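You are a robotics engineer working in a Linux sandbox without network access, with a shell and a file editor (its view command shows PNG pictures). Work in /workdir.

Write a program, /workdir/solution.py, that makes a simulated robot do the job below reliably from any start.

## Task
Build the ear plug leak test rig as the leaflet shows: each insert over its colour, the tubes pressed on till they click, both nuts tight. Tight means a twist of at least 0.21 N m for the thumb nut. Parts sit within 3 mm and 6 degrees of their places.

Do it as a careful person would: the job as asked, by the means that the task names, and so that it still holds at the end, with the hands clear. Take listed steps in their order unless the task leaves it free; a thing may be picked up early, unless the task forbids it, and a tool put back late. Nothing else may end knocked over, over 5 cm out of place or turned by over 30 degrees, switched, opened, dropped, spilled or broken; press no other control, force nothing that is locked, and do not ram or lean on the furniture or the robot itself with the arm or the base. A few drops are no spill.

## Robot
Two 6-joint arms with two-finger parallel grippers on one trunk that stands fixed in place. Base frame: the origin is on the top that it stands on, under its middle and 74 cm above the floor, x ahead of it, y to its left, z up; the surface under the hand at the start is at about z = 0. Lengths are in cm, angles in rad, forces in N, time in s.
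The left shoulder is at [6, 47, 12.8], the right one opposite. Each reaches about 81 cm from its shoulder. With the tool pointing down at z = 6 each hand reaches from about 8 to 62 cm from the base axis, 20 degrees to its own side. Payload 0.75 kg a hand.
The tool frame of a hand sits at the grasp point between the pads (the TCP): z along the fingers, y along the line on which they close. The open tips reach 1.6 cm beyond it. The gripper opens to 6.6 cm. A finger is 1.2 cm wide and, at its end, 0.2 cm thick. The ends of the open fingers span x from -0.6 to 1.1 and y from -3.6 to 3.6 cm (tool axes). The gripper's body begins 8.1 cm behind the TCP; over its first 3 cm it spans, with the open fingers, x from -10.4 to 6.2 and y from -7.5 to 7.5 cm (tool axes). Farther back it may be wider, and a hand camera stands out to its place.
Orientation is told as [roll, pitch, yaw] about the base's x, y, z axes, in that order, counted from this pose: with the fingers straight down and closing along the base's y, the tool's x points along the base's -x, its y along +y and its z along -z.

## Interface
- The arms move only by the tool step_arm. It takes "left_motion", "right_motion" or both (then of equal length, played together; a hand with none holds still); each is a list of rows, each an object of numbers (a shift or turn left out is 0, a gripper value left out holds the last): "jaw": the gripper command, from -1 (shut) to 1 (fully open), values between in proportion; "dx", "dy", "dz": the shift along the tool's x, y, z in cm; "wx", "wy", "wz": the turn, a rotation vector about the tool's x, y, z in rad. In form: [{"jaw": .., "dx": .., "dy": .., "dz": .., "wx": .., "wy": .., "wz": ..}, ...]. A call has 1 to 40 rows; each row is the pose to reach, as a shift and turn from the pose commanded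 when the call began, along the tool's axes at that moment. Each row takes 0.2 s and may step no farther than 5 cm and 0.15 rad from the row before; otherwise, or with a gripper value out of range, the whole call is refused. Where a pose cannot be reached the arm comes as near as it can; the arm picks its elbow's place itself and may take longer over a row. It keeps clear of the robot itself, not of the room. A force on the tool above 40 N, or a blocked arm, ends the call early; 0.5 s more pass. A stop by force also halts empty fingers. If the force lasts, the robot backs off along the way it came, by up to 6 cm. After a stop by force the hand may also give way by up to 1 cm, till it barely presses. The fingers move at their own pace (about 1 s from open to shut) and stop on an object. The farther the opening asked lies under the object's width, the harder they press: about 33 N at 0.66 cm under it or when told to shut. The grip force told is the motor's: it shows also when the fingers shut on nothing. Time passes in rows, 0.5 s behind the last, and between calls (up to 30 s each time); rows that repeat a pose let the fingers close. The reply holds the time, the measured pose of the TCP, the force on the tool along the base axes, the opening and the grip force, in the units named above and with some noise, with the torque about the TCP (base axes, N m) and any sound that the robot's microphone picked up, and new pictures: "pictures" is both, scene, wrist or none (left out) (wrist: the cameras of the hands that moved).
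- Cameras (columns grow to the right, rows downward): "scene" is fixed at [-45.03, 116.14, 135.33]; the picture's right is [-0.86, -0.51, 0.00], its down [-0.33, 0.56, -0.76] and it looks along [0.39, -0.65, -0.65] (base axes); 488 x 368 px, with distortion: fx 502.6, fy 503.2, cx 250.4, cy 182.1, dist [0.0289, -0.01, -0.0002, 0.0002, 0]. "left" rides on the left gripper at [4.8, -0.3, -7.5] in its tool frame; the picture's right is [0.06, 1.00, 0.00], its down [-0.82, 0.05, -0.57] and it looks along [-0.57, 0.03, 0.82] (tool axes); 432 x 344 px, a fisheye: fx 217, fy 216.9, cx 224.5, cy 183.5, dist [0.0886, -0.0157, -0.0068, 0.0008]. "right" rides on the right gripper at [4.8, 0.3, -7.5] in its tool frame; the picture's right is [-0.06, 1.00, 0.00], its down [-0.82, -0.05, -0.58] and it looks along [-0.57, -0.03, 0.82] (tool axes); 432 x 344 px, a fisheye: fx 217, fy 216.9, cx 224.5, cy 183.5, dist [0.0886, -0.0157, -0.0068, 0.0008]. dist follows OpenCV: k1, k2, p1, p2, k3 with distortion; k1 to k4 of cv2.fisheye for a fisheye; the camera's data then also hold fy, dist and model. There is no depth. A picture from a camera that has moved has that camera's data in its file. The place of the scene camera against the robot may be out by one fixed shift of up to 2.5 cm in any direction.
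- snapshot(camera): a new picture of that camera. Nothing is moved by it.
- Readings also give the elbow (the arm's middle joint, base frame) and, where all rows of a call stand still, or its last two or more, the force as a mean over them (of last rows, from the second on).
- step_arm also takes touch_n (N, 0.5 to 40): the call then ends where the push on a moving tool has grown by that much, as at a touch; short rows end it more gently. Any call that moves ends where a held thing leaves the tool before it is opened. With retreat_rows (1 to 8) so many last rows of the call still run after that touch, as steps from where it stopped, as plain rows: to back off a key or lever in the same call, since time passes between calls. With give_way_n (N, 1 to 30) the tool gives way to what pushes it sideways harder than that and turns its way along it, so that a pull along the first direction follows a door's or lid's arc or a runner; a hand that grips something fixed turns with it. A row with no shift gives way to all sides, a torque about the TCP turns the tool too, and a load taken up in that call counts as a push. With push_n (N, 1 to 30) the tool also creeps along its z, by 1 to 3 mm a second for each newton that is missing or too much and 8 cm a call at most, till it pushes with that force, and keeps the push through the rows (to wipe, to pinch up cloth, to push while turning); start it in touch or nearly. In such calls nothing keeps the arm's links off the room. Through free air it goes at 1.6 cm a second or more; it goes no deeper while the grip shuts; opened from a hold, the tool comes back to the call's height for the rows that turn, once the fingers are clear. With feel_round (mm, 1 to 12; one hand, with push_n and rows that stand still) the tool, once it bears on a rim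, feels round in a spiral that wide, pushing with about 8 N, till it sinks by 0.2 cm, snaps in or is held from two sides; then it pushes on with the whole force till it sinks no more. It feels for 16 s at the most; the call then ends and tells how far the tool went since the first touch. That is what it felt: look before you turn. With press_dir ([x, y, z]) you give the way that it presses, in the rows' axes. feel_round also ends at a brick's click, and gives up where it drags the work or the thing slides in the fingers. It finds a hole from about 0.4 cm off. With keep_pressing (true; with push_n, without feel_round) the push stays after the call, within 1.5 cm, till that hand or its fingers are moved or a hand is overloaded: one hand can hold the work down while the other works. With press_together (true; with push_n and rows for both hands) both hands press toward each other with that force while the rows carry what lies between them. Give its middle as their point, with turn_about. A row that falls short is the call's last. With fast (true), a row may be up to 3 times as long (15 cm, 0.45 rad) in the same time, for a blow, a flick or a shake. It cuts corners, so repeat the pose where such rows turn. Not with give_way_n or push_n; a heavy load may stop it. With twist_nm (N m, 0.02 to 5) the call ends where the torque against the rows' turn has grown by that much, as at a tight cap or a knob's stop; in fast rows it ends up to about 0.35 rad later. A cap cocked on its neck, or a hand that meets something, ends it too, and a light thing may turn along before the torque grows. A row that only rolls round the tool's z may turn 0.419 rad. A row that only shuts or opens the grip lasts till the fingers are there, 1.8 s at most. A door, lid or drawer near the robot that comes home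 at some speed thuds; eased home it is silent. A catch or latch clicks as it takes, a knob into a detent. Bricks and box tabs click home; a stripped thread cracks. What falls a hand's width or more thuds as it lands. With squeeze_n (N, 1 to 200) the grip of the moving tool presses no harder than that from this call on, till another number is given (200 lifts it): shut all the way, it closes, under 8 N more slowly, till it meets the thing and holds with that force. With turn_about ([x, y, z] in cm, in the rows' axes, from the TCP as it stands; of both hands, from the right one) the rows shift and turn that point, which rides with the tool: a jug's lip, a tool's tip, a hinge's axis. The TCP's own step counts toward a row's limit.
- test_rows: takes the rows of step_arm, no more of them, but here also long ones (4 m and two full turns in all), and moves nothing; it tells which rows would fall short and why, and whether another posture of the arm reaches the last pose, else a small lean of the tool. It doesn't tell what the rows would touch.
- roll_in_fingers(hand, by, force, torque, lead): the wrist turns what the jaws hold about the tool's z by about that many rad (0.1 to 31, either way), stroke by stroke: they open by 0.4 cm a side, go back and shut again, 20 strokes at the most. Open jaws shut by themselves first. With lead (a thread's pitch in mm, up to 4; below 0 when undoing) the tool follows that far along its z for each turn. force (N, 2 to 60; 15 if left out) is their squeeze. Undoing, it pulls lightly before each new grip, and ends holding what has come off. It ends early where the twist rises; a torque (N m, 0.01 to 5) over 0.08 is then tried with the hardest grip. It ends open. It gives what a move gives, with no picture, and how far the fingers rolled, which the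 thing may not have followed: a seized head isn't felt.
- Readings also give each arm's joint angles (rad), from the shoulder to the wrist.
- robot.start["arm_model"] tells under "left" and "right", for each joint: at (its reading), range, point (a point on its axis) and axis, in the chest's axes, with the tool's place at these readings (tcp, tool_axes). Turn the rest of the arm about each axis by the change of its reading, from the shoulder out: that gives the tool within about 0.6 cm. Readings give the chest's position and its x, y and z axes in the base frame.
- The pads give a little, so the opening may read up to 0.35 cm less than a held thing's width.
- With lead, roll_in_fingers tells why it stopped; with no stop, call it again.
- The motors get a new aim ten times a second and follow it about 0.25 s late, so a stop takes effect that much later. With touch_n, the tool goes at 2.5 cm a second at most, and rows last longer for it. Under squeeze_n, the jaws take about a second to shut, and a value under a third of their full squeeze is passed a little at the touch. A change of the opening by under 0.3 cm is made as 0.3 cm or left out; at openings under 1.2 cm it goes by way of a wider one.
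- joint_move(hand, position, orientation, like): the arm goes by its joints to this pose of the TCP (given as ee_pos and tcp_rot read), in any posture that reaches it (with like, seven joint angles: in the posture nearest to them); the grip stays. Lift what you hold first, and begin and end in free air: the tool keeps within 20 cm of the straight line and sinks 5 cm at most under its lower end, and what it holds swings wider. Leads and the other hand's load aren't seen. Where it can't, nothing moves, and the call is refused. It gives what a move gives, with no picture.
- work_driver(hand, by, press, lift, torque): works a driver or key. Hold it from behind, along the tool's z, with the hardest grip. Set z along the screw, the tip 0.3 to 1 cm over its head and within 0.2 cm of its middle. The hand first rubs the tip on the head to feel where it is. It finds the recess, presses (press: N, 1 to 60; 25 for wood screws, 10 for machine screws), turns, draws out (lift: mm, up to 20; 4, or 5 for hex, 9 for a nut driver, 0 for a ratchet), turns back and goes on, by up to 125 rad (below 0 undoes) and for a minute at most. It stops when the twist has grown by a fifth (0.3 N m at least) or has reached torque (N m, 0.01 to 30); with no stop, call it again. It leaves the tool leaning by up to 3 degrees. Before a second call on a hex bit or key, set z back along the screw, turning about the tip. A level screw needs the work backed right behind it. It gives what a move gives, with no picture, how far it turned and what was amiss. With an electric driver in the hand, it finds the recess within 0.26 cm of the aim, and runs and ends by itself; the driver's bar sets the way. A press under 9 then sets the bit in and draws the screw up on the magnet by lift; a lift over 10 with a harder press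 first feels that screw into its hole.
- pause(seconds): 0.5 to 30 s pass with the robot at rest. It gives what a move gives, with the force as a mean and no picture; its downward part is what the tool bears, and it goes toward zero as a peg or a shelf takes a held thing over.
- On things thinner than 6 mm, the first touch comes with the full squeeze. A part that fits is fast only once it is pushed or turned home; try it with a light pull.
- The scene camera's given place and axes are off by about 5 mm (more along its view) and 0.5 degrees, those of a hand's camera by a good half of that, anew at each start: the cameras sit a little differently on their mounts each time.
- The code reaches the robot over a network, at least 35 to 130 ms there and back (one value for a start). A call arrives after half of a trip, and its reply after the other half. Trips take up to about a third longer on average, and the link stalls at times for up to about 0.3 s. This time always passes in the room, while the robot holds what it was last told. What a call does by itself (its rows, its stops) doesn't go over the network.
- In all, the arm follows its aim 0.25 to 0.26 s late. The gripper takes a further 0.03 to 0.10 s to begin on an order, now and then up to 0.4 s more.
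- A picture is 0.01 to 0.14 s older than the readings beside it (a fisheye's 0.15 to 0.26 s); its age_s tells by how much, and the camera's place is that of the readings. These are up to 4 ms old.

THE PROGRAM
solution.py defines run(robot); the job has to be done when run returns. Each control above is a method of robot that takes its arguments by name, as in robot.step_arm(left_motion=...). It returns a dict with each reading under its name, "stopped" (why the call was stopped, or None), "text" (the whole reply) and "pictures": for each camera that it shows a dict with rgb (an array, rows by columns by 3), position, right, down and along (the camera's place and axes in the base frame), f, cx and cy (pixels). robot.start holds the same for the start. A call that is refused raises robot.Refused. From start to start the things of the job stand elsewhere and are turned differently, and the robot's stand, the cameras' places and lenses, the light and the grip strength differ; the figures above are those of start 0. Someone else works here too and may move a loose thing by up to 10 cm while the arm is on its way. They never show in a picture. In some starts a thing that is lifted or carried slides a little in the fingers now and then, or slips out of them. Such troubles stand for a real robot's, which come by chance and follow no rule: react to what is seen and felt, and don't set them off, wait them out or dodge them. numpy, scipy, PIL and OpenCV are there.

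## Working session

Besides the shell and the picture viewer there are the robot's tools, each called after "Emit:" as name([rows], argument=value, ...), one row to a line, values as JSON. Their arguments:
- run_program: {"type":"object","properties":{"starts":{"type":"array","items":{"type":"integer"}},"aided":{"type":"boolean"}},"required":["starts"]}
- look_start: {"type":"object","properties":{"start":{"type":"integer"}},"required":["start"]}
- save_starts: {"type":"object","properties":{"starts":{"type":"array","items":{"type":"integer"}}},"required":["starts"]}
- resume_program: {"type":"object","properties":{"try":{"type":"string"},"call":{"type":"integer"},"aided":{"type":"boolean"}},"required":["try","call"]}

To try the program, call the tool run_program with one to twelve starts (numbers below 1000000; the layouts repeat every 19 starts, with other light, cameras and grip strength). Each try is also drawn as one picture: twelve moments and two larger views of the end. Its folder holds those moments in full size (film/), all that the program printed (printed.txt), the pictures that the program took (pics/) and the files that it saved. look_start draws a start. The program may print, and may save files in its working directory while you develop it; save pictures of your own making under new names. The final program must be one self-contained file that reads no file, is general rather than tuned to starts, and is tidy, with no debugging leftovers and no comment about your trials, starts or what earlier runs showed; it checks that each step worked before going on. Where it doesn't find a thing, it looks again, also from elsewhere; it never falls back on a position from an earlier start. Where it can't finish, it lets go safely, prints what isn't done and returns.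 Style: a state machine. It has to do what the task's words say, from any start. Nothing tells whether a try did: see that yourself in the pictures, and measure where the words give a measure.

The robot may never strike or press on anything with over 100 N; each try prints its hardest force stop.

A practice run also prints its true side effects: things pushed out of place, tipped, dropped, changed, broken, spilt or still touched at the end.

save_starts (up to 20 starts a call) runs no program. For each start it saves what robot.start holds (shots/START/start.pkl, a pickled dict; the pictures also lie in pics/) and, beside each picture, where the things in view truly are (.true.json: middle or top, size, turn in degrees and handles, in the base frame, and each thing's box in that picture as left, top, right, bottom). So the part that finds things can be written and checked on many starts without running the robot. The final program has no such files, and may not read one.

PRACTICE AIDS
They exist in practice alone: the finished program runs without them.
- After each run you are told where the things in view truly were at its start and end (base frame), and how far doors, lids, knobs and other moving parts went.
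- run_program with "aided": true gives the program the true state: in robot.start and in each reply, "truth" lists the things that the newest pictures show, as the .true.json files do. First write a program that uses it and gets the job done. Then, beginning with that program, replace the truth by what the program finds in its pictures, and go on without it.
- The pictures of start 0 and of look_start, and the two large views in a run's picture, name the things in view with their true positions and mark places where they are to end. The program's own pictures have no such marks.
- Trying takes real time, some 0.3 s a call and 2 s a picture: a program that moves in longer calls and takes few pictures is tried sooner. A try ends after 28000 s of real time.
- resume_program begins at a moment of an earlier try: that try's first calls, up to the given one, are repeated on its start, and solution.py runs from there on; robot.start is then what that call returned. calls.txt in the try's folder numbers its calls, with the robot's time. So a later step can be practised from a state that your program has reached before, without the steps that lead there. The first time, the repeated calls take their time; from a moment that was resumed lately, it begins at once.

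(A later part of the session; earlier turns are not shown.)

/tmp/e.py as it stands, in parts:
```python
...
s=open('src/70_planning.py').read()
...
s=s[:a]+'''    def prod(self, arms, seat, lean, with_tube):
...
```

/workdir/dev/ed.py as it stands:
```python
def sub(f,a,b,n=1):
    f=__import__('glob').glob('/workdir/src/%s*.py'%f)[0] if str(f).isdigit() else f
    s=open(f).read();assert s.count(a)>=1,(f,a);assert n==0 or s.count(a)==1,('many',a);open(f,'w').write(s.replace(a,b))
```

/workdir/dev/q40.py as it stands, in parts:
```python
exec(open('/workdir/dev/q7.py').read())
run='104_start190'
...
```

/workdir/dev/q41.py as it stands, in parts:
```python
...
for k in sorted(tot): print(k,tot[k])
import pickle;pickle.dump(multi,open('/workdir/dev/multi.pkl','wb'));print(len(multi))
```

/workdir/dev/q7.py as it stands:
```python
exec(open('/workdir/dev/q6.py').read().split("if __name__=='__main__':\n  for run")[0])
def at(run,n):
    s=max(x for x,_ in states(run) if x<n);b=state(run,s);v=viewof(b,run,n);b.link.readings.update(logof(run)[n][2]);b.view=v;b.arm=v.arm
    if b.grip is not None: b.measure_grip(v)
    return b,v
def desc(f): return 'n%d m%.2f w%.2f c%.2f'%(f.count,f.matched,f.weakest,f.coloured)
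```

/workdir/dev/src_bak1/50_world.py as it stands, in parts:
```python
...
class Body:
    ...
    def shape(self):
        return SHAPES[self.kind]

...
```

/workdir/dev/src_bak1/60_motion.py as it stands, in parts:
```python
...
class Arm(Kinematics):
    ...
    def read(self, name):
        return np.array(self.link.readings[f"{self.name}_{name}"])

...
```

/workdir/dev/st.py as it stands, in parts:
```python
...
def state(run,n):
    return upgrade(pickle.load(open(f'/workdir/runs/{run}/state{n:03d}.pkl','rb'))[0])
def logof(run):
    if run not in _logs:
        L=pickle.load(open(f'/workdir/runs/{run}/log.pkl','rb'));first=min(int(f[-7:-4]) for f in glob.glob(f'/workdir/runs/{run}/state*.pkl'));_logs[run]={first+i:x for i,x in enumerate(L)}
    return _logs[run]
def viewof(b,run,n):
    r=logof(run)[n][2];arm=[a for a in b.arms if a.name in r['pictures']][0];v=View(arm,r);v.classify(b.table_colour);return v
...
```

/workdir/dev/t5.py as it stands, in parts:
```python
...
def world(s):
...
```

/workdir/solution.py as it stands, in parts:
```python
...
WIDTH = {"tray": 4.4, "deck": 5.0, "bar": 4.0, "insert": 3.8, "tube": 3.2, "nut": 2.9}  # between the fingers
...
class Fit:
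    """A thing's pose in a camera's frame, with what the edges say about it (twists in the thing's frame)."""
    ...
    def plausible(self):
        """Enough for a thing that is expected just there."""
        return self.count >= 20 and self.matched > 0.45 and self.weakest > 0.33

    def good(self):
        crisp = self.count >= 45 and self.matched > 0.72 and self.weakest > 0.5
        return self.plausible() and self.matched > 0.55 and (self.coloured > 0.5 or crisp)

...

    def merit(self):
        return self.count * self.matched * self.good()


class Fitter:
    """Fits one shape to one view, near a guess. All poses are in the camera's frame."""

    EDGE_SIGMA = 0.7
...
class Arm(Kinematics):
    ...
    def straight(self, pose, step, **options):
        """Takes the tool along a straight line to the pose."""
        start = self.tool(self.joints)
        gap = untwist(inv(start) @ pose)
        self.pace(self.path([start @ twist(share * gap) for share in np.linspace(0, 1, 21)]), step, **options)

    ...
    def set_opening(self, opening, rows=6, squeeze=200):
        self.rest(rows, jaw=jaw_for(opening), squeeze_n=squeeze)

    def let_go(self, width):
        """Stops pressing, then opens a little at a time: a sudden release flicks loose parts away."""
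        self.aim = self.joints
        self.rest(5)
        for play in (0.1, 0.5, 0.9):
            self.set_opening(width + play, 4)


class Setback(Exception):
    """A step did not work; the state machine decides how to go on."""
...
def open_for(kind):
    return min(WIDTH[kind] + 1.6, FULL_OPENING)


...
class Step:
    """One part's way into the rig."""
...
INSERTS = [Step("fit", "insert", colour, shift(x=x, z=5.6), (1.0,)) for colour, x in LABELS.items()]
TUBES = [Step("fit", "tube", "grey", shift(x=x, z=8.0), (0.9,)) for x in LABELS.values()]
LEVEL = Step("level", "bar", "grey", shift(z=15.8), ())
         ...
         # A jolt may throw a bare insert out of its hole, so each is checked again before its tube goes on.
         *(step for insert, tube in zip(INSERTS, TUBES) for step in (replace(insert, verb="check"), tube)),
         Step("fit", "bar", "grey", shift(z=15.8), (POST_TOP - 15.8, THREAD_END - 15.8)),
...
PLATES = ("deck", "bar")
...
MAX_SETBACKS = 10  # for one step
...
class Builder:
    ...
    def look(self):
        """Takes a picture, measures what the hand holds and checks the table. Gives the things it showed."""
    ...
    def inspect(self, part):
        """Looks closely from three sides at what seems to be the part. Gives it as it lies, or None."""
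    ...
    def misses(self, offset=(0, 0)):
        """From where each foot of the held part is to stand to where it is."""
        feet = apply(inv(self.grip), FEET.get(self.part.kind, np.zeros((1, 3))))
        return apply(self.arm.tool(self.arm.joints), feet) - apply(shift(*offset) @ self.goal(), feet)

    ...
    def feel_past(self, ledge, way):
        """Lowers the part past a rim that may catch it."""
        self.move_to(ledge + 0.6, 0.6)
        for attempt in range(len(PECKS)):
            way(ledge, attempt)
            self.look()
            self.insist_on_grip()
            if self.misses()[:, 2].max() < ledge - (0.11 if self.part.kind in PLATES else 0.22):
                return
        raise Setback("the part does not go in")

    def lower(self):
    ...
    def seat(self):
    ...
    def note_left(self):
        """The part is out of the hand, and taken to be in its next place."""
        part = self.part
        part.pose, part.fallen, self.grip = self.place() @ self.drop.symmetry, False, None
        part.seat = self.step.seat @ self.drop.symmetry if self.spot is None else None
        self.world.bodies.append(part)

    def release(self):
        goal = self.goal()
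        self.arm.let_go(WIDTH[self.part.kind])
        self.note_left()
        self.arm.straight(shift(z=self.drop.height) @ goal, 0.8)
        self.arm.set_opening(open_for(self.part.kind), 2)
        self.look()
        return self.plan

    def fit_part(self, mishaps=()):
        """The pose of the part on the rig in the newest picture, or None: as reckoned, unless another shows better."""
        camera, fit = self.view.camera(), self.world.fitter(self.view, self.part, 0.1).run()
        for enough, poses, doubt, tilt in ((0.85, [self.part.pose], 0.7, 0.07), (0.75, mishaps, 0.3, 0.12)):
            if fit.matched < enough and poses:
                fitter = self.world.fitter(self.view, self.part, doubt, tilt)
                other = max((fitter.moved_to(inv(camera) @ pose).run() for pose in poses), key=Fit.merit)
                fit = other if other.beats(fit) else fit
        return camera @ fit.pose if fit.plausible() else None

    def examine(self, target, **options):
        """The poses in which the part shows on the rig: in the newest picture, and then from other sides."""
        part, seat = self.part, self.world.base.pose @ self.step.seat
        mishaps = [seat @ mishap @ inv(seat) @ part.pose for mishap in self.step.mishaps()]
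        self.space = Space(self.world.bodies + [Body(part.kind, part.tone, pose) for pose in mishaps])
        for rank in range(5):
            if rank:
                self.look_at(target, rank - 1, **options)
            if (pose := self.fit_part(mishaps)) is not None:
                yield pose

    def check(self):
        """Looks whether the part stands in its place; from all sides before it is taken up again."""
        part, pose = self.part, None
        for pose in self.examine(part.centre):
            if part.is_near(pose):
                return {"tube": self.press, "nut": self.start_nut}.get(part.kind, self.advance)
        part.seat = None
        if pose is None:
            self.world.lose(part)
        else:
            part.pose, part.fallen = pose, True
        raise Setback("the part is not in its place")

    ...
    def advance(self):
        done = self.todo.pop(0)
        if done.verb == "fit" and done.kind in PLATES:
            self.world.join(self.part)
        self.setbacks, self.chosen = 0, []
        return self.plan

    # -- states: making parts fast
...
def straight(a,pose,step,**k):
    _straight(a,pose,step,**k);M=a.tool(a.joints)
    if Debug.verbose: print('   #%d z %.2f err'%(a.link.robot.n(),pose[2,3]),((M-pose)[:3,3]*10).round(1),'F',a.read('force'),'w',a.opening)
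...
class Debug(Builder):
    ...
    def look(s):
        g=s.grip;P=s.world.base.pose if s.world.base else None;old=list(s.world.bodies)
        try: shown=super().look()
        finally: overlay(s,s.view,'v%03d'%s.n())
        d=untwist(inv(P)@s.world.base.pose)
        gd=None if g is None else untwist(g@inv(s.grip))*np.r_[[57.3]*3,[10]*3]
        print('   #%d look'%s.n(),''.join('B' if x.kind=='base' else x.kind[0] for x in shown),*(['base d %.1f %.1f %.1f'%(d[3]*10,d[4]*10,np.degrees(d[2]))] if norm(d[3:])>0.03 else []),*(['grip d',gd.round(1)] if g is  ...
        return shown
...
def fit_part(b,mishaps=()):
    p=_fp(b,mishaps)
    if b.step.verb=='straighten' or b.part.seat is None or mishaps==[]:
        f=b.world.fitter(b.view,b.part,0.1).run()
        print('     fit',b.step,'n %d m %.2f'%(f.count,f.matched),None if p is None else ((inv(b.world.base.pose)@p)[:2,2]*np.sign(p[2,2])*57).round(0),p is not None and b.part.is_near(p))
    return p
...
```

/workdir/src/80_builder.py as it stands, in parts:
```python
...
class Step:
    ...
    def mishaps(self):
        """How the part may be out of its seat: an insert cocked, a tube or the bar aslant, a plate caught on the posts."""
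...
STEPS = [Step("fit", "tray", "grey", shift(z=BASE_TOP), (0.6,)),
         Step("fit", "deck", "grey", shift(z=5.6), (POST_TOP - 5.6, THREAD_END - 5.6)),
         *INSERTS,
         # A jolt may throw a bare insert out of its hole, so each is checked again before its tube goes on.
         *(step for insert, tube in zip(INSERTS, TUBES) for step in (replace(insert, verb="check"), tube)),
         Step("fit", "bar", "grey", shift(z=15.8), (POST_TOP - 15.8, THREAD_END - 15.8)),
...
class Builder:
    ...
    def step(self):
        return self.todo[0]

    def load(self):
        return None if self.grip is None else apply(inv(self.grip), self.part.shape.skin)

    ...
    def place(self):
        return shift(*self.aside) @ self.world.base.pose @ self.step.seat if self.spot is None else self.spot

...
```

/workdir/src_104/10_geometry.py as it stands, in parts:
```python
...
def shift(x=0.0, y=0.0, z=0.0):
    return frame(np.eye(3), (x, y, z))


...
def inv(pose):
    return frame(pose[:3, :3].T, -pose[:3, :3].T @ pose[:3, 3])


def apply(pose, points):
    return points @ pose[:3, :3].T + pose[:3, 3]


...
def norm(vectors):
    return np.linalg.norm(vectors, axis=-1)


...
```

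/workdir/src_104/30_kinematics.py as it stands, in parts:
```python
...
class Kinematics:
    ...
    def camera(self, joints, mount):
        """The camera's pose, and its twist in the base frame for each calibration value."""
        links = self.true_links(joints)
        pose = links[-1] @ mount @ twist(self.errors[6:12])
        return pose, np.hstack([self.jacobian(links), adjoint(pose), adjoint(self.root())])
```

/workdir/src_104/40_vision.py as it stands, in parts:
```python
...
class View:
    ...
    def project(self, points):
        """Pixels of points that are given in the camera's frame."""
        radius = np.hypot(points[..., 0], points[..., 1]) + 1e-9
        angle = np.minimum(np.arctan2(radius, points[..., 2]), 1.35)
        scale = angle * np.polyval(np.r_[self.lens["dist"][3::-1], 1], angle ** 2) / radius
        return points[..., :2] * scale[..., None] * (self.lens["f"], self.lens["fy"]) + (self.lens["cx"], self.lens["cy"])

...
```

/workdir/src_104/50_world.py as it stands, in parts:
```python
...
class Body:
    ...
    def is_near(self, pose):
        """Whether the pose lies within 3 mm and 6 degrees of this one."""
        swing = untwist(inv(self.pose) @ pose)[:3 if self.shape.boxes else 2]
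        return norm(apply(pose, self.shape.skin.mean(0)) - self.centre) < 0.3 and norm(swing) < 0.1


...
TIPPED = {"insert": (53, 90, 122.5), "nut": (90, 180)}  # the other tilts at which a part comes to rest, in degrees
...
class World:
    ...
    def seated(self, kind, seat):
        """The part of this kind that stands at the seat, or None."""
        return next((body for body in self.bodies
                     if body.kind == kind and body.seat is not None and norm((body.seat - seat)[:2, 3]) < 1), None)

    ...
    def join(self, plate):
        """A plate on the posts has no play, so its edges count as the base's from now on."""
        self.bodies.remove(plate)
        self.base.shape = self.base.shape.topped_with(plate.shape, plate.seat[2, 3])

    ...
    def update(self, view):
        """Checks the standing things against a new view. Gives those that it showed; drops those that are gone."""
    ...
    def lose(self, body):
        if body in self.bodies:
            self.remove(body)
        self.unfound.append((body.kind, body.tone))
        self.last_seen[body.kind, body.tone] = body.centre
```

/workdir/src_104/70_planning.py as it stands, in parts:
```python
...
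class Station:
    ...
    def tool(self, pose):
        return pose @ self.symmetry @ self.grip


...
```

View /workdir/dev/m.png

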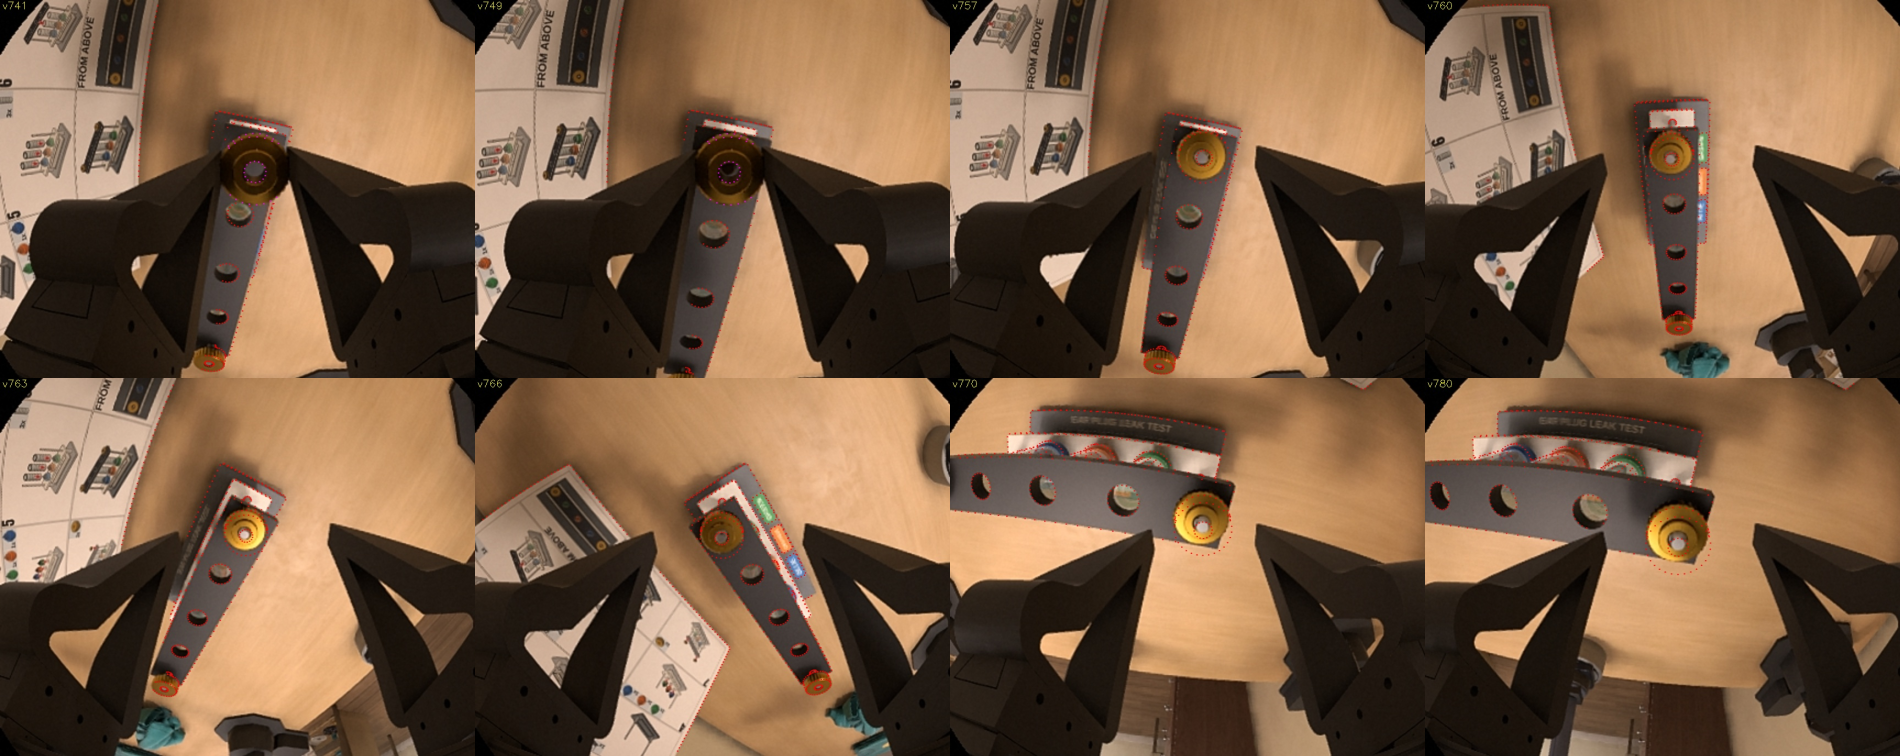

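```bash
cd /workdir && cat > dev/q42.py <<'E'
exec(open('/workdir/dev/q7.py').read())
run='104_start191';L=logof(run);ims=[]
for n in (610,630,633,636,641,649,664,669,677,681,698,702,710,726,729,737):
    r=L[n][2];t=[x for x in r.get('truth',[]) if 'nut' in str(x.get('name',''))]
    b,v=at(run,n)
    if n in(610,641): print(t)
    if b.grip is not None: P=inv(v.camera())@b.arm.tool(b.arm.joints)@inv(b.grip)
    else:
        nuts=[x for x in b.world.bodies if x.kind=='nut' and x.seat is None]
        P=inv(v.camera())@(nuts[0].pose if nuts else shift(15.5,-1.2,1))
        if n in(664,698,726): P=inv(v.camera())@b.place()
    u=v.project(P[None,:3,3])[0].astype(int);h=int(np.clip(217*3/norm(P[:3,3]),18,60))
    o=(255*(v.lens['rgb'][...,::-1]/255.)**0.7).astype(np.uint8);o=cv2.copyMakeBorder(o,80,80,80,80,0)
    c=cv2.resize(o[u[1]+80-h:u[1]+80+h,u[0]+80-h:u[0]+80+h],(200,200),interpolation=cv2.INTER_CUBIC);cv2.putText(c,str(n),(3,14),0,0.5,(0,255,255));ims.append(c)
cv2.imwrite('/workdir/dev/m.png',np.vstack([np.hstack(ims[:8]),np.hstack(ims[8:])]))
E
python dev/q42.py; grep -n "def recognise" -A42 src/50_world.py; grep -n '"nut"' src/20_shapes.py src/70_planning.py
```

```text
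[{'name': 'thumb nut', 'centre': [36.3, 7.1, 18.4], 'size': [3.0, 2.9, 1.5], 'yaw': -45.0, 'tilt': 0, 'foot_top_z': [17.6, 19.1]}, {'name': 'thumb nut', 'centre': [14.0, -0.2, 0.8], 'size': [3.0, 2.9, 1.5], 'yaw': 20.0, 'tilt': 0, 'foot_top_z': [0.0, 1.5]}]
[{'name': 'thumb nut', 'centre': [36.3, 7.1, 18.4], 'size': [3.0, 2.9, 1.5], 'yaw': -45.0, 'tilt': 0, 'foot_top_z': [17.6, 19.1]}, {'name': 'thumb nut', 'centre': [15.5, -1.4, 1.4], 'size': [3.0, 2.9, 1.5], 'yaw': 60.0, 'tilt': 90, 'foot_top_z': [-0.6, 3.5]}]
253:    def recognise(self, views, guess, glimpse=False):
254-        """Adds a thing near the guess if the views bear it out, and gives it. A fallen one may lie any way up.
255-        A glimpse will do for a thing that is to be inspected afterwards."""
256-        trials, doubt, tilt = [guess], 2.0 if guess.kind == "leaflet" else 0.7, 0.015
257-        if guess.fallen and guess.kind in TIPPED:
258-            trials = [Body(guess.kind, guess.tone, shift(*guess.centre[:2]) @ pose, fallen=True)
259-                      for way in resting_poses(guess.kind) for pose in way]
260-        elif guess.fallen:
261-            doubt, tilt = 1.2, 0.08
262-        chances = {body: self.sight(views, body, doubt, tilt) for body in trials}
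263-        body = max(trials, key=Body.evidence)
264-        fits = [fit for *_, fit in body.sightings]
265-        certain = any(fit.whole and (len(fits) > 1 or fit.sure() or body.fallen) for fit in fits)
266-        if len(fits) < max(0.4 * chances[body], 1) or not (certain or glimpse):
267-            return None
268-        self.unfound.remove((body.kind, body.tone))
269-        self.bodies.append(body)
270-        self.solve(3)
271-        if body.fallen:
272-            body.settle()
273-            self.solve()
274-        return body
275-
276-    def astride(self, view):
277-        """The poses in which the view shows the tray on the rim of its pocket. The bare rim fits too, but less well."""
278-        guesses = [Body("tray", "grey", self.base.pose @ shift(y=y, z=BASE_TOP + 0.5)) for y in (-1.2, 1.2)]
279-        fits = [self.fitter(view, guess, 1.2, 0.08).run() for guess in guesses]
280-        return [view.camera() @ fit.pose for fit in fits if fit.sure() and fit.matched > 0.88]
281-
282-    def detect(self, views, wanted, fallen=False):
283-        """Adds those of the wanted things that the views show, and gives them."""
284-        plan = TopView(views, [body for body in self.bodies if body.kind in ("base", "leaflet") or body.seat is not None])
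285-        for body in FIXTURES + self.bodies:
286-            plan.erase(body)
287-        found = []
288-        for (kind, tone), count in Counter(wanted).items():
289-            ways = [RESTING[kind]] + ([UPENDED[kind]] if fallen and kind in UPENDED else [])
290-            astride = self.astride(views[-1]) if fallen and kind == "tray" else []
291-            for pose in itertools.chain(astride, *(plan.candidates(kind, tone, count + 3, *way) for way in ways)):
292-                if count and (body := self.recognise(views, Body(kind, tone, pose, fallen=fallen), glimpse=fallen)):
293-                    plan.erase(body)
294-                    found.append(body)
295-                    count -= 1
src/20_shapes.py:138:    return {"base": base, "tray": tray, "deck": deck, "insert": insert, "tube": tube, "bar": bar, "nut": nut,
src/20_shapes.py:143:WIDTH = {"tray": 4.4, "deck": 5.0, "bar": 4.0, "insert": 3.8, "tube": 3.2, "nut": 2.9}  # between the fingers
src/70_planning.py:28:    grips["nut"] = [(0.0, shift(z=0.4 + FINGERTIP[2]) @ DOWN)]
src/70_planning.py:29:    grips["nut"] += [(1 + abs(tilt), grip_at(0, min(0.75 + 0.4 * abs(tilt), 1.05), tilt, 0.55))
src/70_planning.py:31:    grips["nut"] += [(cost + 1, shift(z=1.5) @ turn(y=np.pi) @ grip) for cost, grip in grips["nut"]]  # hub up
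src/70_planning.py:44:ON_NUT = GRIPS["nut"][:1]
src/70_planning.py:48:SYMMETRIES = {"tray": ROUND[::12], "deck": ROUND[::12], "bar": ROUND[::12], "insert": ROUND, "nut": ROUND,
```

View /workdir/dev/m.png

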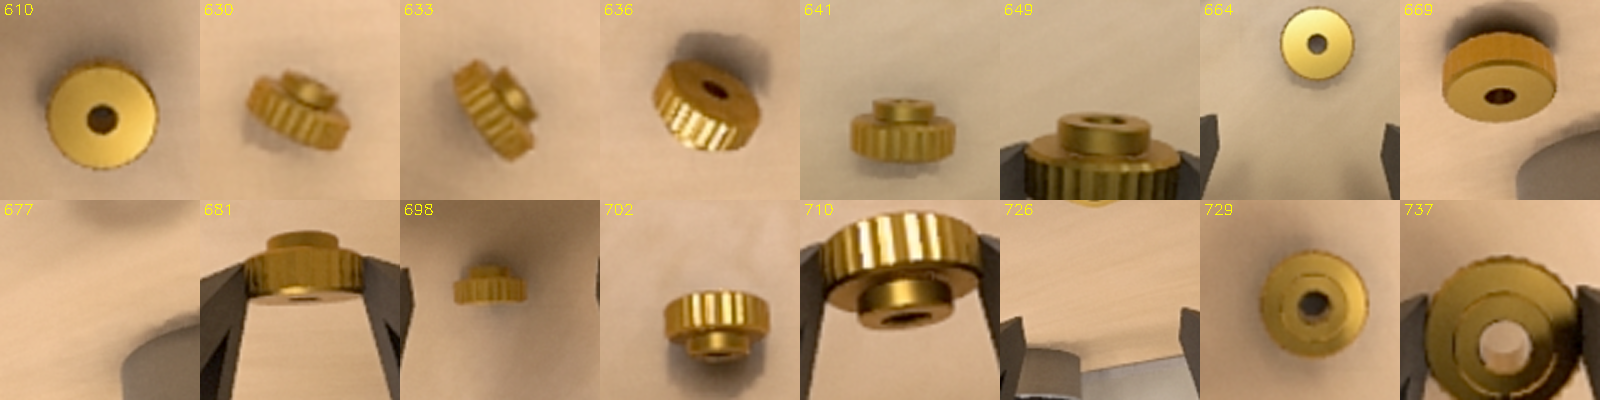

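```bash
cd /workdir && cut -c1-170 runs/104_start187/log.txt | grep -v " plan \| advance " | sed -n 1,60p; cat runs/104_start187/printed.txt | cut -c1-300 | tail; for r in 188 189 192 193 194 196; do echo == $r; grep -A9 " straighten " runs/104_start$r/log.txt | grep -v " plan \| advance " | grep "straighten\|fit \|SETB" | cut -c1-110 | awk '{printf "%s | ", $0; if (NR%3==0) print ""}' | sed 's/straighten the tube at//g; s/  */ /g' | head -12; done
```

```text
#689 t1637/2068 level level the bar at x = 0.0
   #692 look Bl base d -2.4 0.7 -0.1
     bar fit n 158 m 0.94 True [-0.14  0.52]
   #695 look l
     bar fit n 146 m 0.89 True [-0.09  0.48]
   #698 look Bl base d 0.8 0.2 0.0
     bar fit n 148 m 0.79 True [-0.08  0.64]
#698 t1666/2095 straighten straighten the tube at x = -5.2
     fit straighten the tube at x = -5.2 n 0 m 0.00 None False
   #701 look Bl base d 0.6 -0.2 0.0
     fit straighten the tube at x = -5.2 n 78 m 0.63 [ 1. -3.] False
#701 t1678/2110 straighten straighten the tube at x = 0.0
     fit straighten the tube at x = 0.0 n 65 m 0.69 [-0. -1.] False
#701 t1678/2113 straighten straighten the tube at x = 5.2
     fit straighten the tube at x = 5.2 n 46 m 0.52 [ 1. -6.] False
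   #704 look Bl base d 0.3 -0.3 0.1
     fit straighten the tube at x = 5.2 n 78 m 0.42 [ -3. -11.] False
   #708 look Bl base d -0.9 -0.1 0.4
     fit straighten the tube at x = 5.2 n 91 m 0.41 [-2. -9.] False
SETBACK Setback (straighten the tube at x = 5.2): the tube stood aslant
#716 t1750/2189 recover straighten the tube at x = 5.2
   #719 look l
#719 t1757/2212 straighten straighten the tube at x = 5.2
     fit straighten the tube at x = 5.2 n 71 m 0.15 None False
   #720 step_arm  heard: thud, thud
   #722 look Bl base d 1.1 0.1 -0.2
     fit straighten the tube at x = 5.2 n 91 m 0.16 None False
   #726 look B base d 0.3 0.2 -0.1
     fit straighten the tube at x = 5.2 n 95 m 0.23 None False
   #730 look B
     fit straighten the tube at x = 5.2 n 78 m 0.14 None False
   #734 look B base d 0.0 0.3 0.0
     fit straighten the tube at x = 5.2 n 81 m 0.22 None False
#734 t1822/2278 run_down run down the nut at x = 9.8
   #738 look B
0.02    #749 look B
0.02    #757 look B
0.06    #765 look B
0.03    #775 look B
0.01    #780 look B
#789 t1931/2413 run_down run down the nut at x = -9.8
   #794 look Bl
0.04    #802 look Bl
0.03    #810 look Bl
0.07    #815 look Bl
0.01    #821 look Bl
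0.00    #831 look Bl
#839 t2041/2572 level level the bar at x = 0.0
   #842 look Bl
     bar fit n 103 m 0.94 True [-0.13  0.06]
#842 t2049/2580 tighten tighten the nut at x = -9.8
   #846 look Bl
0.04 0.03 0.08 0.04 0.03 0.04 0.01 -0.00 0.03 0.09 0.05 0.03 0.05 0.08 0.06 0.04 0.03 0.05 0.05 0.04 0.08 0.03 0.01 0.04 0.02 0.07 0.06 0.03 0.01 0.06 -0.00 0.05 0.04 0.0
#921 t2143/2794 tighten tighten the nut at x = 9.8
   #927 look B
0.03 0.03 0.06 0.07 0.05 0.05 0.05 0.08 0.06 0.05 0.09 0.14 -0.00 0.11 0.10 0.08 0.04 0.07 0.08 0.07 0.08 0.11 0.08 0.08 0.07 0.06 0.11 0.10 0.08 0.12 0.14 0.11 0.10 0.09
#1013 t2256/3066 tighten tighten the nut at x = -9.8
   #1018 look Bl
#1031 t2296/3114 finish 
left 7 real 2022 s
#583 grasp nut: the arm has stopped (stopped in row 10 (left hand): the held thing lef
tipped 7 5.2 1 [('bar', 2), ('ube', 0), ('ube', 0), ('ube', 10)]
left 0 real 3119 s
#716 straighten tube: the tube stood aslant
end [('bar', 0), ('ube', 0), ('ube', 0), ('ube', 88)]
== 188
#560 t1481/1866 straighten x = -5.2 | fit x = -5.2 n 16 m 0.19 None False | fit x = -5.2 n 77 m 0.58 [-3. 3.] False | 
#563 t1490/1876 straighten x = 0.0 | fit x = 0.0 n 73 m 0.63 [-0. -0.] True | #563 t1490/1878 straighten x = 5.2 | 
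 fit x = 5.2 n 59 m 0.36 [ -2. -34.] False | fit x = 5.2 n 74 m 0.28 [ 1. -12.] False | fit x = 5.2 n 69 m 0.12 [ -2. -16.] False | 
SETBACK Setback ( x = 5.2): the tube stood aslant | #577 t1561/1946 recover x = 5.2 | #580 t1568/1953 straighten x = 5.2 | 
 fit x = 5.2 n 72 m 0.83 [-0. 0.] True | #580 t1568/1954 choose fit the nut at x = 9.8 | #580 t1568/1966 approach fit the nut at x = 9.8 | 
#583 t1588/1985 grasp fit the nut at x = 9.8 | #591 t1609/2004 carry fit the nut at x = 9.8 | #591 t1609/2004 arrive fit the nut at x = 9.8 | 
== 189
== 192
#659 t1676/2068 straighten x = -5.2 | fit x = -5.2 n 18 m 0.39 [13. -4.] False | fit x = -5.2 n 77 m 0.66 [0. 1.] True | 
#662 t1686/2079 straighten x = 0.0 | fit x = 0.0 n 89 m 0.28 [-1. 11.] False | fit x = 0.0 n 78 m 0.18 [-2. 13.] False | 
 fit x = 0.0 n 79 m 0.15 None False | fit x = 0.0 n 86 m 0.17 None False | fit x = 0.0 n 94 m 0.29 [-0. 11.] False | 
SETBACK Setback ( x = 0.0): the tube stood aslant | #682 t1769/2163 recover x = 0.0 | #685 t1776/2169 straighten x = 0.0 | 
 fit x = 0.0 n 69 m 0.75 [-0. -0.] True | #685 t1776/2171 straighten x = 5.2 | fit x = 5.2 n 48 m 0.77 [ 0. -0.] True | 
== 193
#529 t1304/1678 straighten x = -5.2 | fit x = -5.2 n 0 m 0.00 [-1. 12.] False | fit x = -5.2 n 88 m 0.38 [0. 7.] False | 
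 fit x = -5.2 n 73 m 0.15 [-1. 10.] False | SETBACK Setback ( x = -5.2): the tube stood aslant | #543 t1368/1726 recover x = -5.2 | 
#546 t1375/1731 straighten x = -5.2 | fit x = -5.2 n 69 m 0.67 [-0. -1.] True | #546 t1375/1734 straighten x = 0.0 | 
 fit x = 0.0 n 56 m 0.59 [-1. 0.] False | #546 t1375/1736 straighten x = 5.2 | fit x = 5.2 n 48 m 0.69 [0. 0.] True | 
#546 t1375/1738 choose fit the nut at x = 9.8 | #546 t1375/1750 approach fit the nut at x = 9.8 | #549 t1398/1762 grasp fit the nut at x = 9.8 | 
#557 t1419/1778 carry fit the nut at x = 9.8 | #557 t1419/1778 arrive fit the nut at x = 9.8 | == 194
#586 t1487/1853 straighten x = -5.2 | fit x = -5.2 n 0 m 0.00 [ 30. -10.] False | fit x = -5.2 n 95 m 0.22 None False | 
 fit x = -5.2 n 76 m 0.17 [-2. 3.] False | #594 t1520/1883 straighten x = 0.0 | fit x = 0.0 n 77 m 0.14 [-0. -0.] False | 
#594 t1520/1884 straighten x = 5.2 | fit x = 5.2 n 26 m 0.23 None False | fit x = 5.2 n 94 m 0.28 None False | 
 fit x = 5.2 n 78 m 0.64 [0. 0.] True | == 196
#737 t1738/2187 straighten x = -5.2 | fit x = -5.2 n 0 m 0.00 None False | fit x = -5.2 n 78 m 0.79 [ 0. -0.] True | 
#740 t1748/2196 straighten x = 0.0 | fit x = 0.0 n 77 m 0.82 [ 0. -0.] True | #740 t1748/2198 straighten x = 5.2 | 
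 fit x = 5.2 n 38 m 0.24 None False | fit x = 5.2 n 95 m 0.44 [0. 8.] False | fit x = 5.2 n 77 m 0.26 [1. 9.] False | 
 fit x = 5.2 n 59 m 0.24 [ 2. 11.] False | SETBACK Setback ( x = 5.2): the tube stood aslant | #758 t1826/2265 recover x = 5.2 | 
#761 t1833/2271 straighten x = 5.2 | fit x = 5.2 n 78 m 0.74 [ 1. -4.] False | 
```

```bash
cd /workdir && grep -n "def prod" -A26 src/70_planning.py; grep -n "fit_part\|examine" src/*.py dev/x22.py dev/e3.py dev/x21.py; cat dev/e3.py dev/x21.py dev/ed.py
```

```text
219:    def prod(self, arms, seat, lean, with_tube):
220-        """How to push a leaning tube upright from beside the bar: (arm, joints above, start, end)."""
221-        options, bearing = [], np.arctan2(lean[1], lean[0])
222-        for side, tilt, spin in itertools.product(spread(-1, 1, 0.25), (0.6, 0.8, 1.0), ROUND[::6]):
223-            tool = shift(z=5.0) @ turn(z=side) @ turn(y=tilt) @ spin @ DOWN @ shift(*-FINGERTIP)
224-            x, y, _ = apply(tool, fingers(POKER).reshape(-1, 3)).T
225-            touch = (np.sqrt(1.6 ** 2 - y[abs(y) < 1.6] ** 2) - x[abs(y) < 1.6]).max()
226-            for arm, veer in itertools.product(arms, spread(-1, 1, 0.5)):
227-                start, end = (shift(*seat[:3, 3]) @ turn(z=bearing + veer) @ shift(touch + gap) @ tool for gap in (3, 0))
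228-                joints = arm.joints_for(end)
229-                if joints is not None and self.clearance(arm, joints, POKER, over_table=False) > 0.45:
230-                    if down := with_tube.way_up(arm, start, POKER, rise=2.0):
231-                        options.append((down[2] + 5 * abs(veer) + 0.5 * abs(side), arm, down[1], start, end))
232-        if not options:
233-            raise Setback("no hand reaches the tube that leans")
234-        return min(options, key=lambda option: option[0])[1:]
235-
236-    def headroom(self, arm, opening, load):
237-        """How far the hand has to rise to be in free air, or else to have the most room."""
238-        tool, best, most = arm.tool(arm.joints), 0, -np.inf
239-        for height in range(24):
240-            joints = arm.joints_for(shift(z=height) @ tool, margin=0)
241-            if joints is None or most >= FREE_AIR:
242-                break
243-            if (room := self.clearance(arm, joints, opening, load)) > most:
244-                best, most = height, room
245-        return best
src/80_builder.py:557:    def fit_part(self, mishaps=()):
src/80_builder.py:567:    def examine(self, target, **options):
src/80_builder.py:575:            if (pose := self.fit_part(mishaps)) is not None:
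src/80_builder.py:581:        for pose in self.examine(part.centre):
src/80_builder.py:607:        for pose in itertools.islice(self.examine(seat[:3, 3], lowest=17.0, across=seat[:3, 0]), 3):
src/80_builder.py:645:        pose = self.fit_part()
dev/x22.py:4:_fp=Builder.fit_part
dev/x22.py:5:def fit_part(b,mishaps=()):
dev/x22.py:11:Builder.fit_part=fit_part
dev/x21.py:5:_fp=Builder.fit_part
dev/x21.py:6:def fit_part(b,mishaps=()):
dev/x21.py:12:Builder.fit_part=fit_part
def run(robot):
    b=Debug(robot);drive(b,b.survey,quiet=True)
CASES=(('086_start163',502,0.0,-1),('086_start158',564,5.2,-1),('086_start155',607,0.0,1))
def truth(robot):
    T=robot.snapshot(camera='scene').get('truth',[])
    print('  TRUTH',[(t['name'][-4:],t['centre'],t['tilt']) for t in T if t['name'] in('water tube','clamp bar')])
_fp=Builder.fit_part
def fit_part(b,mishaps=()):
    p=_fp(b,mishaps)
    if b.step.verb=='straighten' or b.part.seat is None or mishaps==[]:
        f=b.world.fitter(b.view,b.part,0.1).run()
        print('     fit',b.step,'n %d m %.2f'%(f.count,f.matched),None if p is None else ((inv(b.world.base.pose)@p)[:2,2]*np.sign(p[2,2])*57).round(0),p is not None and b.part.is_near(p))
    return p
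Builder.fit_part=fit_part
_la=Builder.look_at
def look_at(b,*a,**k):
    r=_la(b,*a,**k)
    if b.todo and b.step is LEVEL:
        w=b.world;ft=w.fitter(b.view,Body('bar','grey',w.base.pose@b.step.seat),0.4,0.08);ft.blockers=[x for x in ft.blockers if x[0] is SHAPES['nut']]
        f=max((ft.moved_to(ft.guess@t).run() for t in b.step.mishaps()),key=Fit.merit)
        print('     bar fit n %d m %.2f'%(f.count,f.matched),f.sure(),(untwist(inv(ft.guess)@f.pose)*[57,57,57,10,10,10]).round(1))
    return r
Builder.look_at=look_at
def run(robot):
    def miss(c):
        L=pickle.load(open('/workdir/runs/%s/log.pkl'%c[0],'rb'));r=L[c[1]][2]
        return abs(r['time']-robot.start['time'])+sum(norm(np.subtract(r[k],robot.start[k])) for k in ('left_ee_pos','right_ee_pos'))
    run,n,x,side=min(CASES,key=miss)
    b,st=Debug.resume(robot,'/workdir/runs/%s/state%03d.pkl'%(run,n))
    b.todo=STEPS[-9:];drive(b,b.plan,lambda b,st:st!=b.plan and st!=b.level);b.todo=STEPS[-9:]
    b.part=b.world.seated('tube',shift(x=x,z=7.8));seat=b.world.base.pose@shift(x=x,z=7.8);b.space=Space(b.world.bodies)
    arm,top,start,end=b.space_without(b.part).prod(b.arms,seat,side*seat[:2,1],b.space)
    b.engage(arm);arm.set_opening(POKER);b.travel(top);arm.straight(shift(z=-2.2)@start,0.5)
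    for d in np.arange(1.3,2.6,0.2):
        arm.straight(shift(*-d*side*seat[:3,1]+(0,0,-2.2))@end,0.1,learn=False)
        T=robot.snapshot(camera='scene').get('truth',[])
        if max(min(t['tilt'],180-t['tilt']) for t in T if t['name']=='water tube')>=12: break
    arm.straight(shift(z=-2.2)@start,0.3);b.withdraw();truth(robot)
    b.arm.set_opening(FULL_OPENING);b.look()
    drive(b,b.plan,lambda b,st:len(b.todo)<9 or b.setbacks>4,quiet=True);print(*[l for l in open('log.txt') if 'fit straig' in l or 'bar fit' in l or 'base d' in l or 'SETB' in l]);truth(robot)
def sub(f,a,b,n=1):
    f=__import__('glob').glob('/workdir/src/%s*.py'%f)[0] if str(f).isdigit() else f
    s=open(f).read();assert s.count(a)>=1,(f,a);assert n==0 or s.count(a)==1,('many',a);open(f,'w').write(s.replace(a,b))
```

```bash
cd /workdir && cat > dev/p105.py <<'E'
exec(open('dev/ed.py').read())
sub(80,'''            if self.misses()[:, 2].max() < ledge - (0.11 if self.part.kind in PLATES else 0.22):
                return
        raise Setback("the part does not go in")
''','''            above = self.misses()[:, 2].max() - ledge
            if above < (-0.11 if self.part.kind in PLATES else -0.22):
                return
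            if self.step in TUBES and attempt > 1 and above > 0.45:  # held up by more than the rim
                break
        if self.step in TUBES:
            self.todo.insert(0, RECHECKS[TUBES.index(self.step)])
        raise Setback(f"the {self.part.kind} does not go in")
''')
sub(80,'''TUBES = [Step(''','''RECHECKS = [replace(step, verb="check") for step in INSERTS]
TUBES = [Step(''')
sub(80,'''*(step for insert, tube in zip(INSERTS, TUBES) for step in (replace(insert, verb="check"), tube)),''','''*itertools.chain(*zip(RECHECKS, TUBES)),''')
sub(80,'''        goal = self.goal()
        self.arm.let_go(WIDTH[self.part.kind])
        self.note_left()
        self.arm.straight(shift(z=self.drop.height) @ goal, 0.8)
        self.arm.set_opening(open_for(self.part.kind), 2)
        self.look()
        return self.plan
''','''        """Lets go and rises. A small part that has been turned over is inspected, to be sure which way up it lies."""
        part, goal = self.part, self.goal()
        turned = self.spot is not None and part.kind in TIPPED and part.pose[2, 2] < 0.9
        self.arm.let_go(WIDTH[part.kind])
        self.note_left()
        self.arm.straight(shift(z=self.drop.height) @ goal, 0.8)
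        self.arm.set_opening(open_for(part.kind), 2)
        self.look()
        if turned and part in self.world.bodies and self.setbacks <= MAX_SETBACKS:
            self.inspect(part)
        return self.plan
''')
sub(80,'''        """The pose of the part on the rig in the newest picture, or None: as reckoned, unless another shows better."""''',
'''        """The part on the rig in the newest picture (base frame), or None: as reckoned, unless another pose shows better."""''')
sub(80,'''        return camera @ fit.pose if fit.plausible() else None
''','''        return replace(fit, pose=camera @ fit.pose) if fit.plausible() else None
''')
sub(80,'''        """The poses in which the part shows on the rig: in the newest picture, and then from other sides."""''','''        """The fits of the part on the rig: in the newest picture, and then from other sides."""''')
sub(80,'''            if (pose := self.fit_part(mishaps)) is not None:
                yield pose
''','''            if fit := self.fit_part(mishaps):
                yield fit
''')
sub(80,'''        """Looks whether the part stands in its place; from all sides before it is taken up again."""
        part, pose = self.part, None
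        for pose in self.examine(part.centre):
            if part.is_near(pose):
                return {"tube": self.press, "nut": self.start_nut}.get(part.kind, self.advance)
        part.seat = None
        if pose is None:
            self.world.lose(part)
        else:
            part.pose, part.fallen = pose, True
''','''        """Looks whether the part stands in its place; from more sides as long as the pictures speak against it."""
        part, in_place, astray = self.part, [], []
        for fit in self.examine(part.centre):
            (in_place if part.is_near(fit.pose) else astray).append(fit)
            if sum(map(Fit.weight, in_place)) > sum(map(Fit.weight, astray)):
                return {"tube": self.press, "nut": self.start_nut}.get(part.kind, self.advance)
        part.seat = None
        if astray:
            part.pose, part.fallen = max(astray, key=Fit.weight).pose, True
        else:
            self.world.lose(part)
''')
sub(80,'''        for pose in itertools.islice(self.examine(seat[:3, 3], lowest=17.0, across=seat[:3, 0]), 3):
            leans.append(pose[:2, 2] * np.sign(pose[2, 2]))
            if norm(leans[-1]) < 0.09:
                return self.advance
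        if not leans:
            return self.advance
''','''        for fit in itertools.islice(self.examine(seat[:3, 3], lowest=17.0, across=seat[:3, 0]), 3):
            leans.append(fit.pose[:2, 2] * np.sign(fit.pose[2, 2]))
            if norm(leans[-1]) < 0.09:
                return self.advance
        if not leans:
            raise Setback("the tube does not show under the bar")
''')
sub(80,'''        pose = self.fit_part()
        return np.zeros(3) if pose is None else apply(pose, self.part.shape.skin.mean(0)) - self.part.centre
''','''        fit = self.fit_part()
        return apply(fit.pose, self.part.shape.skin.mean(0)) - self.part.centre if fit else np.zeros(3)
''')
sub(80,'''        self.setbacks, self.chosen = 0, []
        return self.plan
''','''        if done not in RECHECKS:  # these count with their tubes
            self.setbacks = 0
        self.chosen = []
        return self.plan
''')
sub(40,'''    def merit(self):
        return self.count * self.matched * self.good()
''','''    def merit(self):
        return self.count * self.matched * self.good()

    def weight(self):
        """How many more points lie on edges than would by chance."""
        return self.count * (self.matched - 0.4)
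''')
E
python dev/p105.py && grep -n "^import\|^from" src/10_geometry.py && python dev/build.py && python -m pyflakes solution.py 2>/dev/null; awk 'length>125' solution.py | head; cat dev/replay.py | head -40; grep -n "def lose" -A12 src/50_world.py; grep -n "def update" -A32 src/50_world.py
```

```text
7:import copy
8:import itertools
9:import re
10:from collections import Counter
11:from contextlib import suppress
12:from dataclasses import dataclass, field, replace
13:from typing import NamedTuple
15:import cv2
16:import numpy as np
17:from scipy.ndimage import map_coordinates
18:from scipy.sparse.csgraph import dijkstra
19:from scipy.spatial.transform import Rotation
2303 lines
            pure = [np.where(self.clear, np.maximum(strength[k] - 0.7 * strength[k - 4], 0), np.float32(1)) for k in range(8)]
            for giver, taker in itertools.product(*[dict.fromkeys(arm for arm, _ in ends) for ends in (picks, drops or picks)]):
        (_, self.pick, self.drop), self.part, self.space, picks, drops = min(plans, key=lambda plan: (plan[0][0], not plan[3]))
exec(open('/workdir/dev/load.py').read())
exec(open('/workdir/dev/harness.py').read());exec(open('/workdir/dev/dbg.py').read())
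Spy.save=lambda s:None
class Fake:
    class Refused(Exception): pass
    def __init__(s,run): s.log=pickle.load(open(run+'/log.pkl','rb'));s.start=s.log[0][2];s.i=0
    def __getattr__(s,name):
        def f(**k):
            s.i+=1;assert s.log[s.i][0]==name,(s.i,name,s.log[s.i][0]);return s.log[s.i][2]
        return f
if __name__=='__main__':
    import cProfile,pstats
    f=Fake(os.path.abspath(sys.argv[1]));os.makedirs('/tmp/rp',exist_ok=True);os.chdir('/tmp/rp')
    b=Debug(f);b.verbose=False
    drive(b,b.survey,lambda b,st:st.__name__=='plan')
    p=cProfile.Profile();p.enable();drive(b,b.plan);p.disable()
    pstats.Stats(p).sort_stats('cumtime').print_stats(28)
341:    def lose(self, body):
342-        if body in self.bodies:
343-            self.remove(body)
344-        self.unfound.append((body.kind, body.tone))
345-        self.last_seen[body.kind, body.tone] = body.centre
346-
347-
306:    def update(self, view):
307-        """Checks the standing things against a new view. Gives those that it showed; drops those that are gone."""
308-        camera, shown = view.camera(), []
309-        for body in [body for body in self.bodies if body.seat is None and norm(body.centre - camera[:3, 3]) < 42]:
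310-            fitter = self.fitter(view, body)
311-            fit = fitter.run()
312-            if fit.plausible():
313-                miss = untwist(inv(fit.pose) @ fitter.guess) - fit.target
314-                moved = miss @ fit.information @ miss > 60
315-                if moved and not (fit.good() if body.kind in WIDTH else fit.sure()):
316-                    continue
317-                if moved:
318-                    self.forget(body)
319-                if fit.good():
320-                    self.note(view, body, fit)
321-                if fit.good() or body is not self.base:
322-                    shown.append(body)
323-            elif (body.kind in WIDTH and fitter.share(fitter.guess, "table") > 0.6
324-                  and norm(body.centre - camera[:3, 3]) < 2 * camera[2, 3]):
325-                self.lose(body)
326-        self.solve()
327-        return shown
328-
329-    def base_as_seen(self, view):
330-        """The base's pose as the newest view has it: the calibration leaves a millimetre or so in each posture."""
331-        fit, to_camera = self.base.sightings[-1][-1], inv(view.camera())
332-        miss = untwist(inv(fit.pose) @ to_camera @ self.base.pose) - fit.target
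333-        scatter = adjoint(inv(fit.pose)) * ([0.004] * 3 + [0.15] * 3)
334-        gain = scatter @ scatter.T @ fit.information
335-        return self.base.pose @ twist(-np.linalg.solve(np.eye(6) + gain, gain @ miss))
336-
337-    def remove(self, body):
338-        self.forget(body)
```

```bash
cd /workdir && cat dev/harness.py | head -30; cat dev/load.py; cat > dev/q43.py <<'E'
exec(open('/workdir/dev/q7.py').read())
for run,lg,n,verb,kind,looks,bad in pickle.load(open('/workdir/dev/multi.pkl','rb')):
    try:
        b0=state(run,n);L=logof(run)
        if n not in L or 'pictures' not in L[looks[0]][2] or not L[looks[0]][2]['pictures']: print(run,'no log');continue
    except Exception as e: print(run,'skip',repr(e)[:50]);continue
    b=b0;b.todo=[[s for s in STEPS if (s.verb,s.kind,s.tone,round(s.seat[0,3],1))==(b.step.verb,b.step.kind,b.step.tone,round(b.step.seat[0,3],1))][0]]
    part=b.part=b.world.seated(b.step.kind,b.step.seat);o=[];tot=0
    if part is None: print(run,'none');continue
    seat=b.world.base.pose@b.step.seat;mishaps=[seat@m@inv(seat)@part.pose for m in b.step.mishaps()]
    for k in [n]+looks:
        if not L[k][2].get('pictures'): o.append('nopic');continue
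        b.view=viewof(b,run,k)
        if k>n: b.world.update(b.view)
        f=b.fit_part(mishaps)
        if f: w=f.weight()*(1 if part.is_near(f.pose) else -1);tot+=w
        o.append('%+.0f'%w if f else '--')
    print(run,n,verb,kind,'FAILED' if bad else 'passed',' '.join(o),'sum %.0f'%tot,flush=True);_logs.clear()
E
timeout 400 python dev/q43.py
```

```text
import pickle,time,traceback,types,sys,copy
np.set_printoptions(precision=2,suppress=True,linewidth=190)
class Spy:
    def __init__(s,robot): s.robot=robot;s.start=robot.start;s.Refused=robot.Refused;s.log=[('start',{},robot.start)]
    first=0
    def n(s): return s.first+len(s.log)-1
    def __getattr__(s,name):
        def f(**k):
            r=getattr(s.robot,name)(**k);s.log.append((name,k,r));return r
        return f
    def save(s): pickle.dump(s.log,open('log.pkl','wb'))
def extra(r): return [l for l in r['text'].split('\n') if not l.startswith(('stops so far','time','left_','right_','chest','left joints','right joints'))]
def upgrade(b):
    W=b.world
    for x in W.bodies+W.retired+[b.part]:
        if x is not None and x.kind!='base': x.shape=SHAPES[x.kind]
    for x in list(W.bodies):
        if x.kind in('deck','bar') and x.seat is not None and not(x is b.part and getattr(b,'placed',False)): W.join(x)
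    return b
import pickle,glob,json,sys,time,os
os.environ.setdefault('OMP_NUM_THREADS','1')
import numpy as np
np.set_printoptions(precision=3,suppress=True,linewidth=190)
for _f in sorted(glob.glob('/workdir/src/[0-9]*.py')): exec(compile(open(_f).read(),_f,'exec'))
def truth(s):
    seen={}
    for c in ['scene','left','right']:
        for t in json.load(open(f'/workdir/shots/{s%19}/pics/000_{c}.true.json'))['things']: seen[(t['name'],tuple(t['centre']))]=t
    return list(seen.values())
def tile(ims,out,cols=4):
    ims=list(ims)
    while len(ims)%cols: ims.append(np.zeros_like(ims[0]))
    cv2.imwrite(out,np.vstack([np.hstack(ims[i:i+cols]) for i in range(0,len(ims),cols)]))
PAL=np.array([[60,100,140],[200,200,200],[255,0,0],[0,200,0],[0,80,255],[0,255,255],[255,255,0]],np.uint8)
Traceback (most recent call last):
  File "/workdir/dev/q43.py", line 14, in <module>
    if k>n: b.world.update(b.view)
            ~~~~~~~~~~~~~~^^^^^^^^
  File "/workdir/src/50_world.py", line 311, in update
    fit = fitter.run()
  File "/workdir/src/40_vision.py", line 244, in run
    if self.shape.pitch and 0.5 < fit.matched < 0.9:  # it fits nearly as well one hole farther on
       ^^^^^^^^^^^^^^^^
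AttributeError: 'Shape' object has no attribute 'pitch'
```

```bash
cd /workdir && sed -i 's/    b=b0;b.todo=/    b0.world.base.shape.pitch=0;b=b0;b.todo=/' dev/q43.py && timeout 500 python dev/q43.py
```

```text
076_start126 192 fit insert FAILED -13 -26 -17 -13 -24 sum -93
077_start136 628 fit nut passed -28 +23 sum -6
077_start140 82 fit tray FAILED -- -- -- -- -- sum 0
078_start144 822 fit nut FAILED -- -- -- -- -- sum 0
078_start145 none
078_start145 551 fit nut FAILED -10 -11 -- -- -- sum -21
078_start146 271 check insert passed -13 -70 -73 -68 -39 sum -263
078_start147 305 check insert FAILED -- -- -- -- -- sum 0
078_start148 461 check insert FAILED -- -- -- -- -- sum 0
083_start145 none
084_start146 271 check insert FAILED -14 -68 -70 -16 -34 sum -202
087_start173 696 fit nut FAILED -- -- -- -- -- sum 0
104_start188 339 fit tube passed -- +35 sum 35
104_start190 209 check insert passed -- -53 -41 -34 +23 sum -105
104_start191 757 fit nut passed -14 -18 -20 +20 sum -33
104_start191 780 fit nut FAILED -- -20 -21 -22 -21 sum -83
104_start191 824 fit nut FAILED -11 -11 -- -- -12 sum -33
104_start192 618 fit nut passed -30 +29 sum -1
104_start196 712 fit nut passed -27 +22 sum -5
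```

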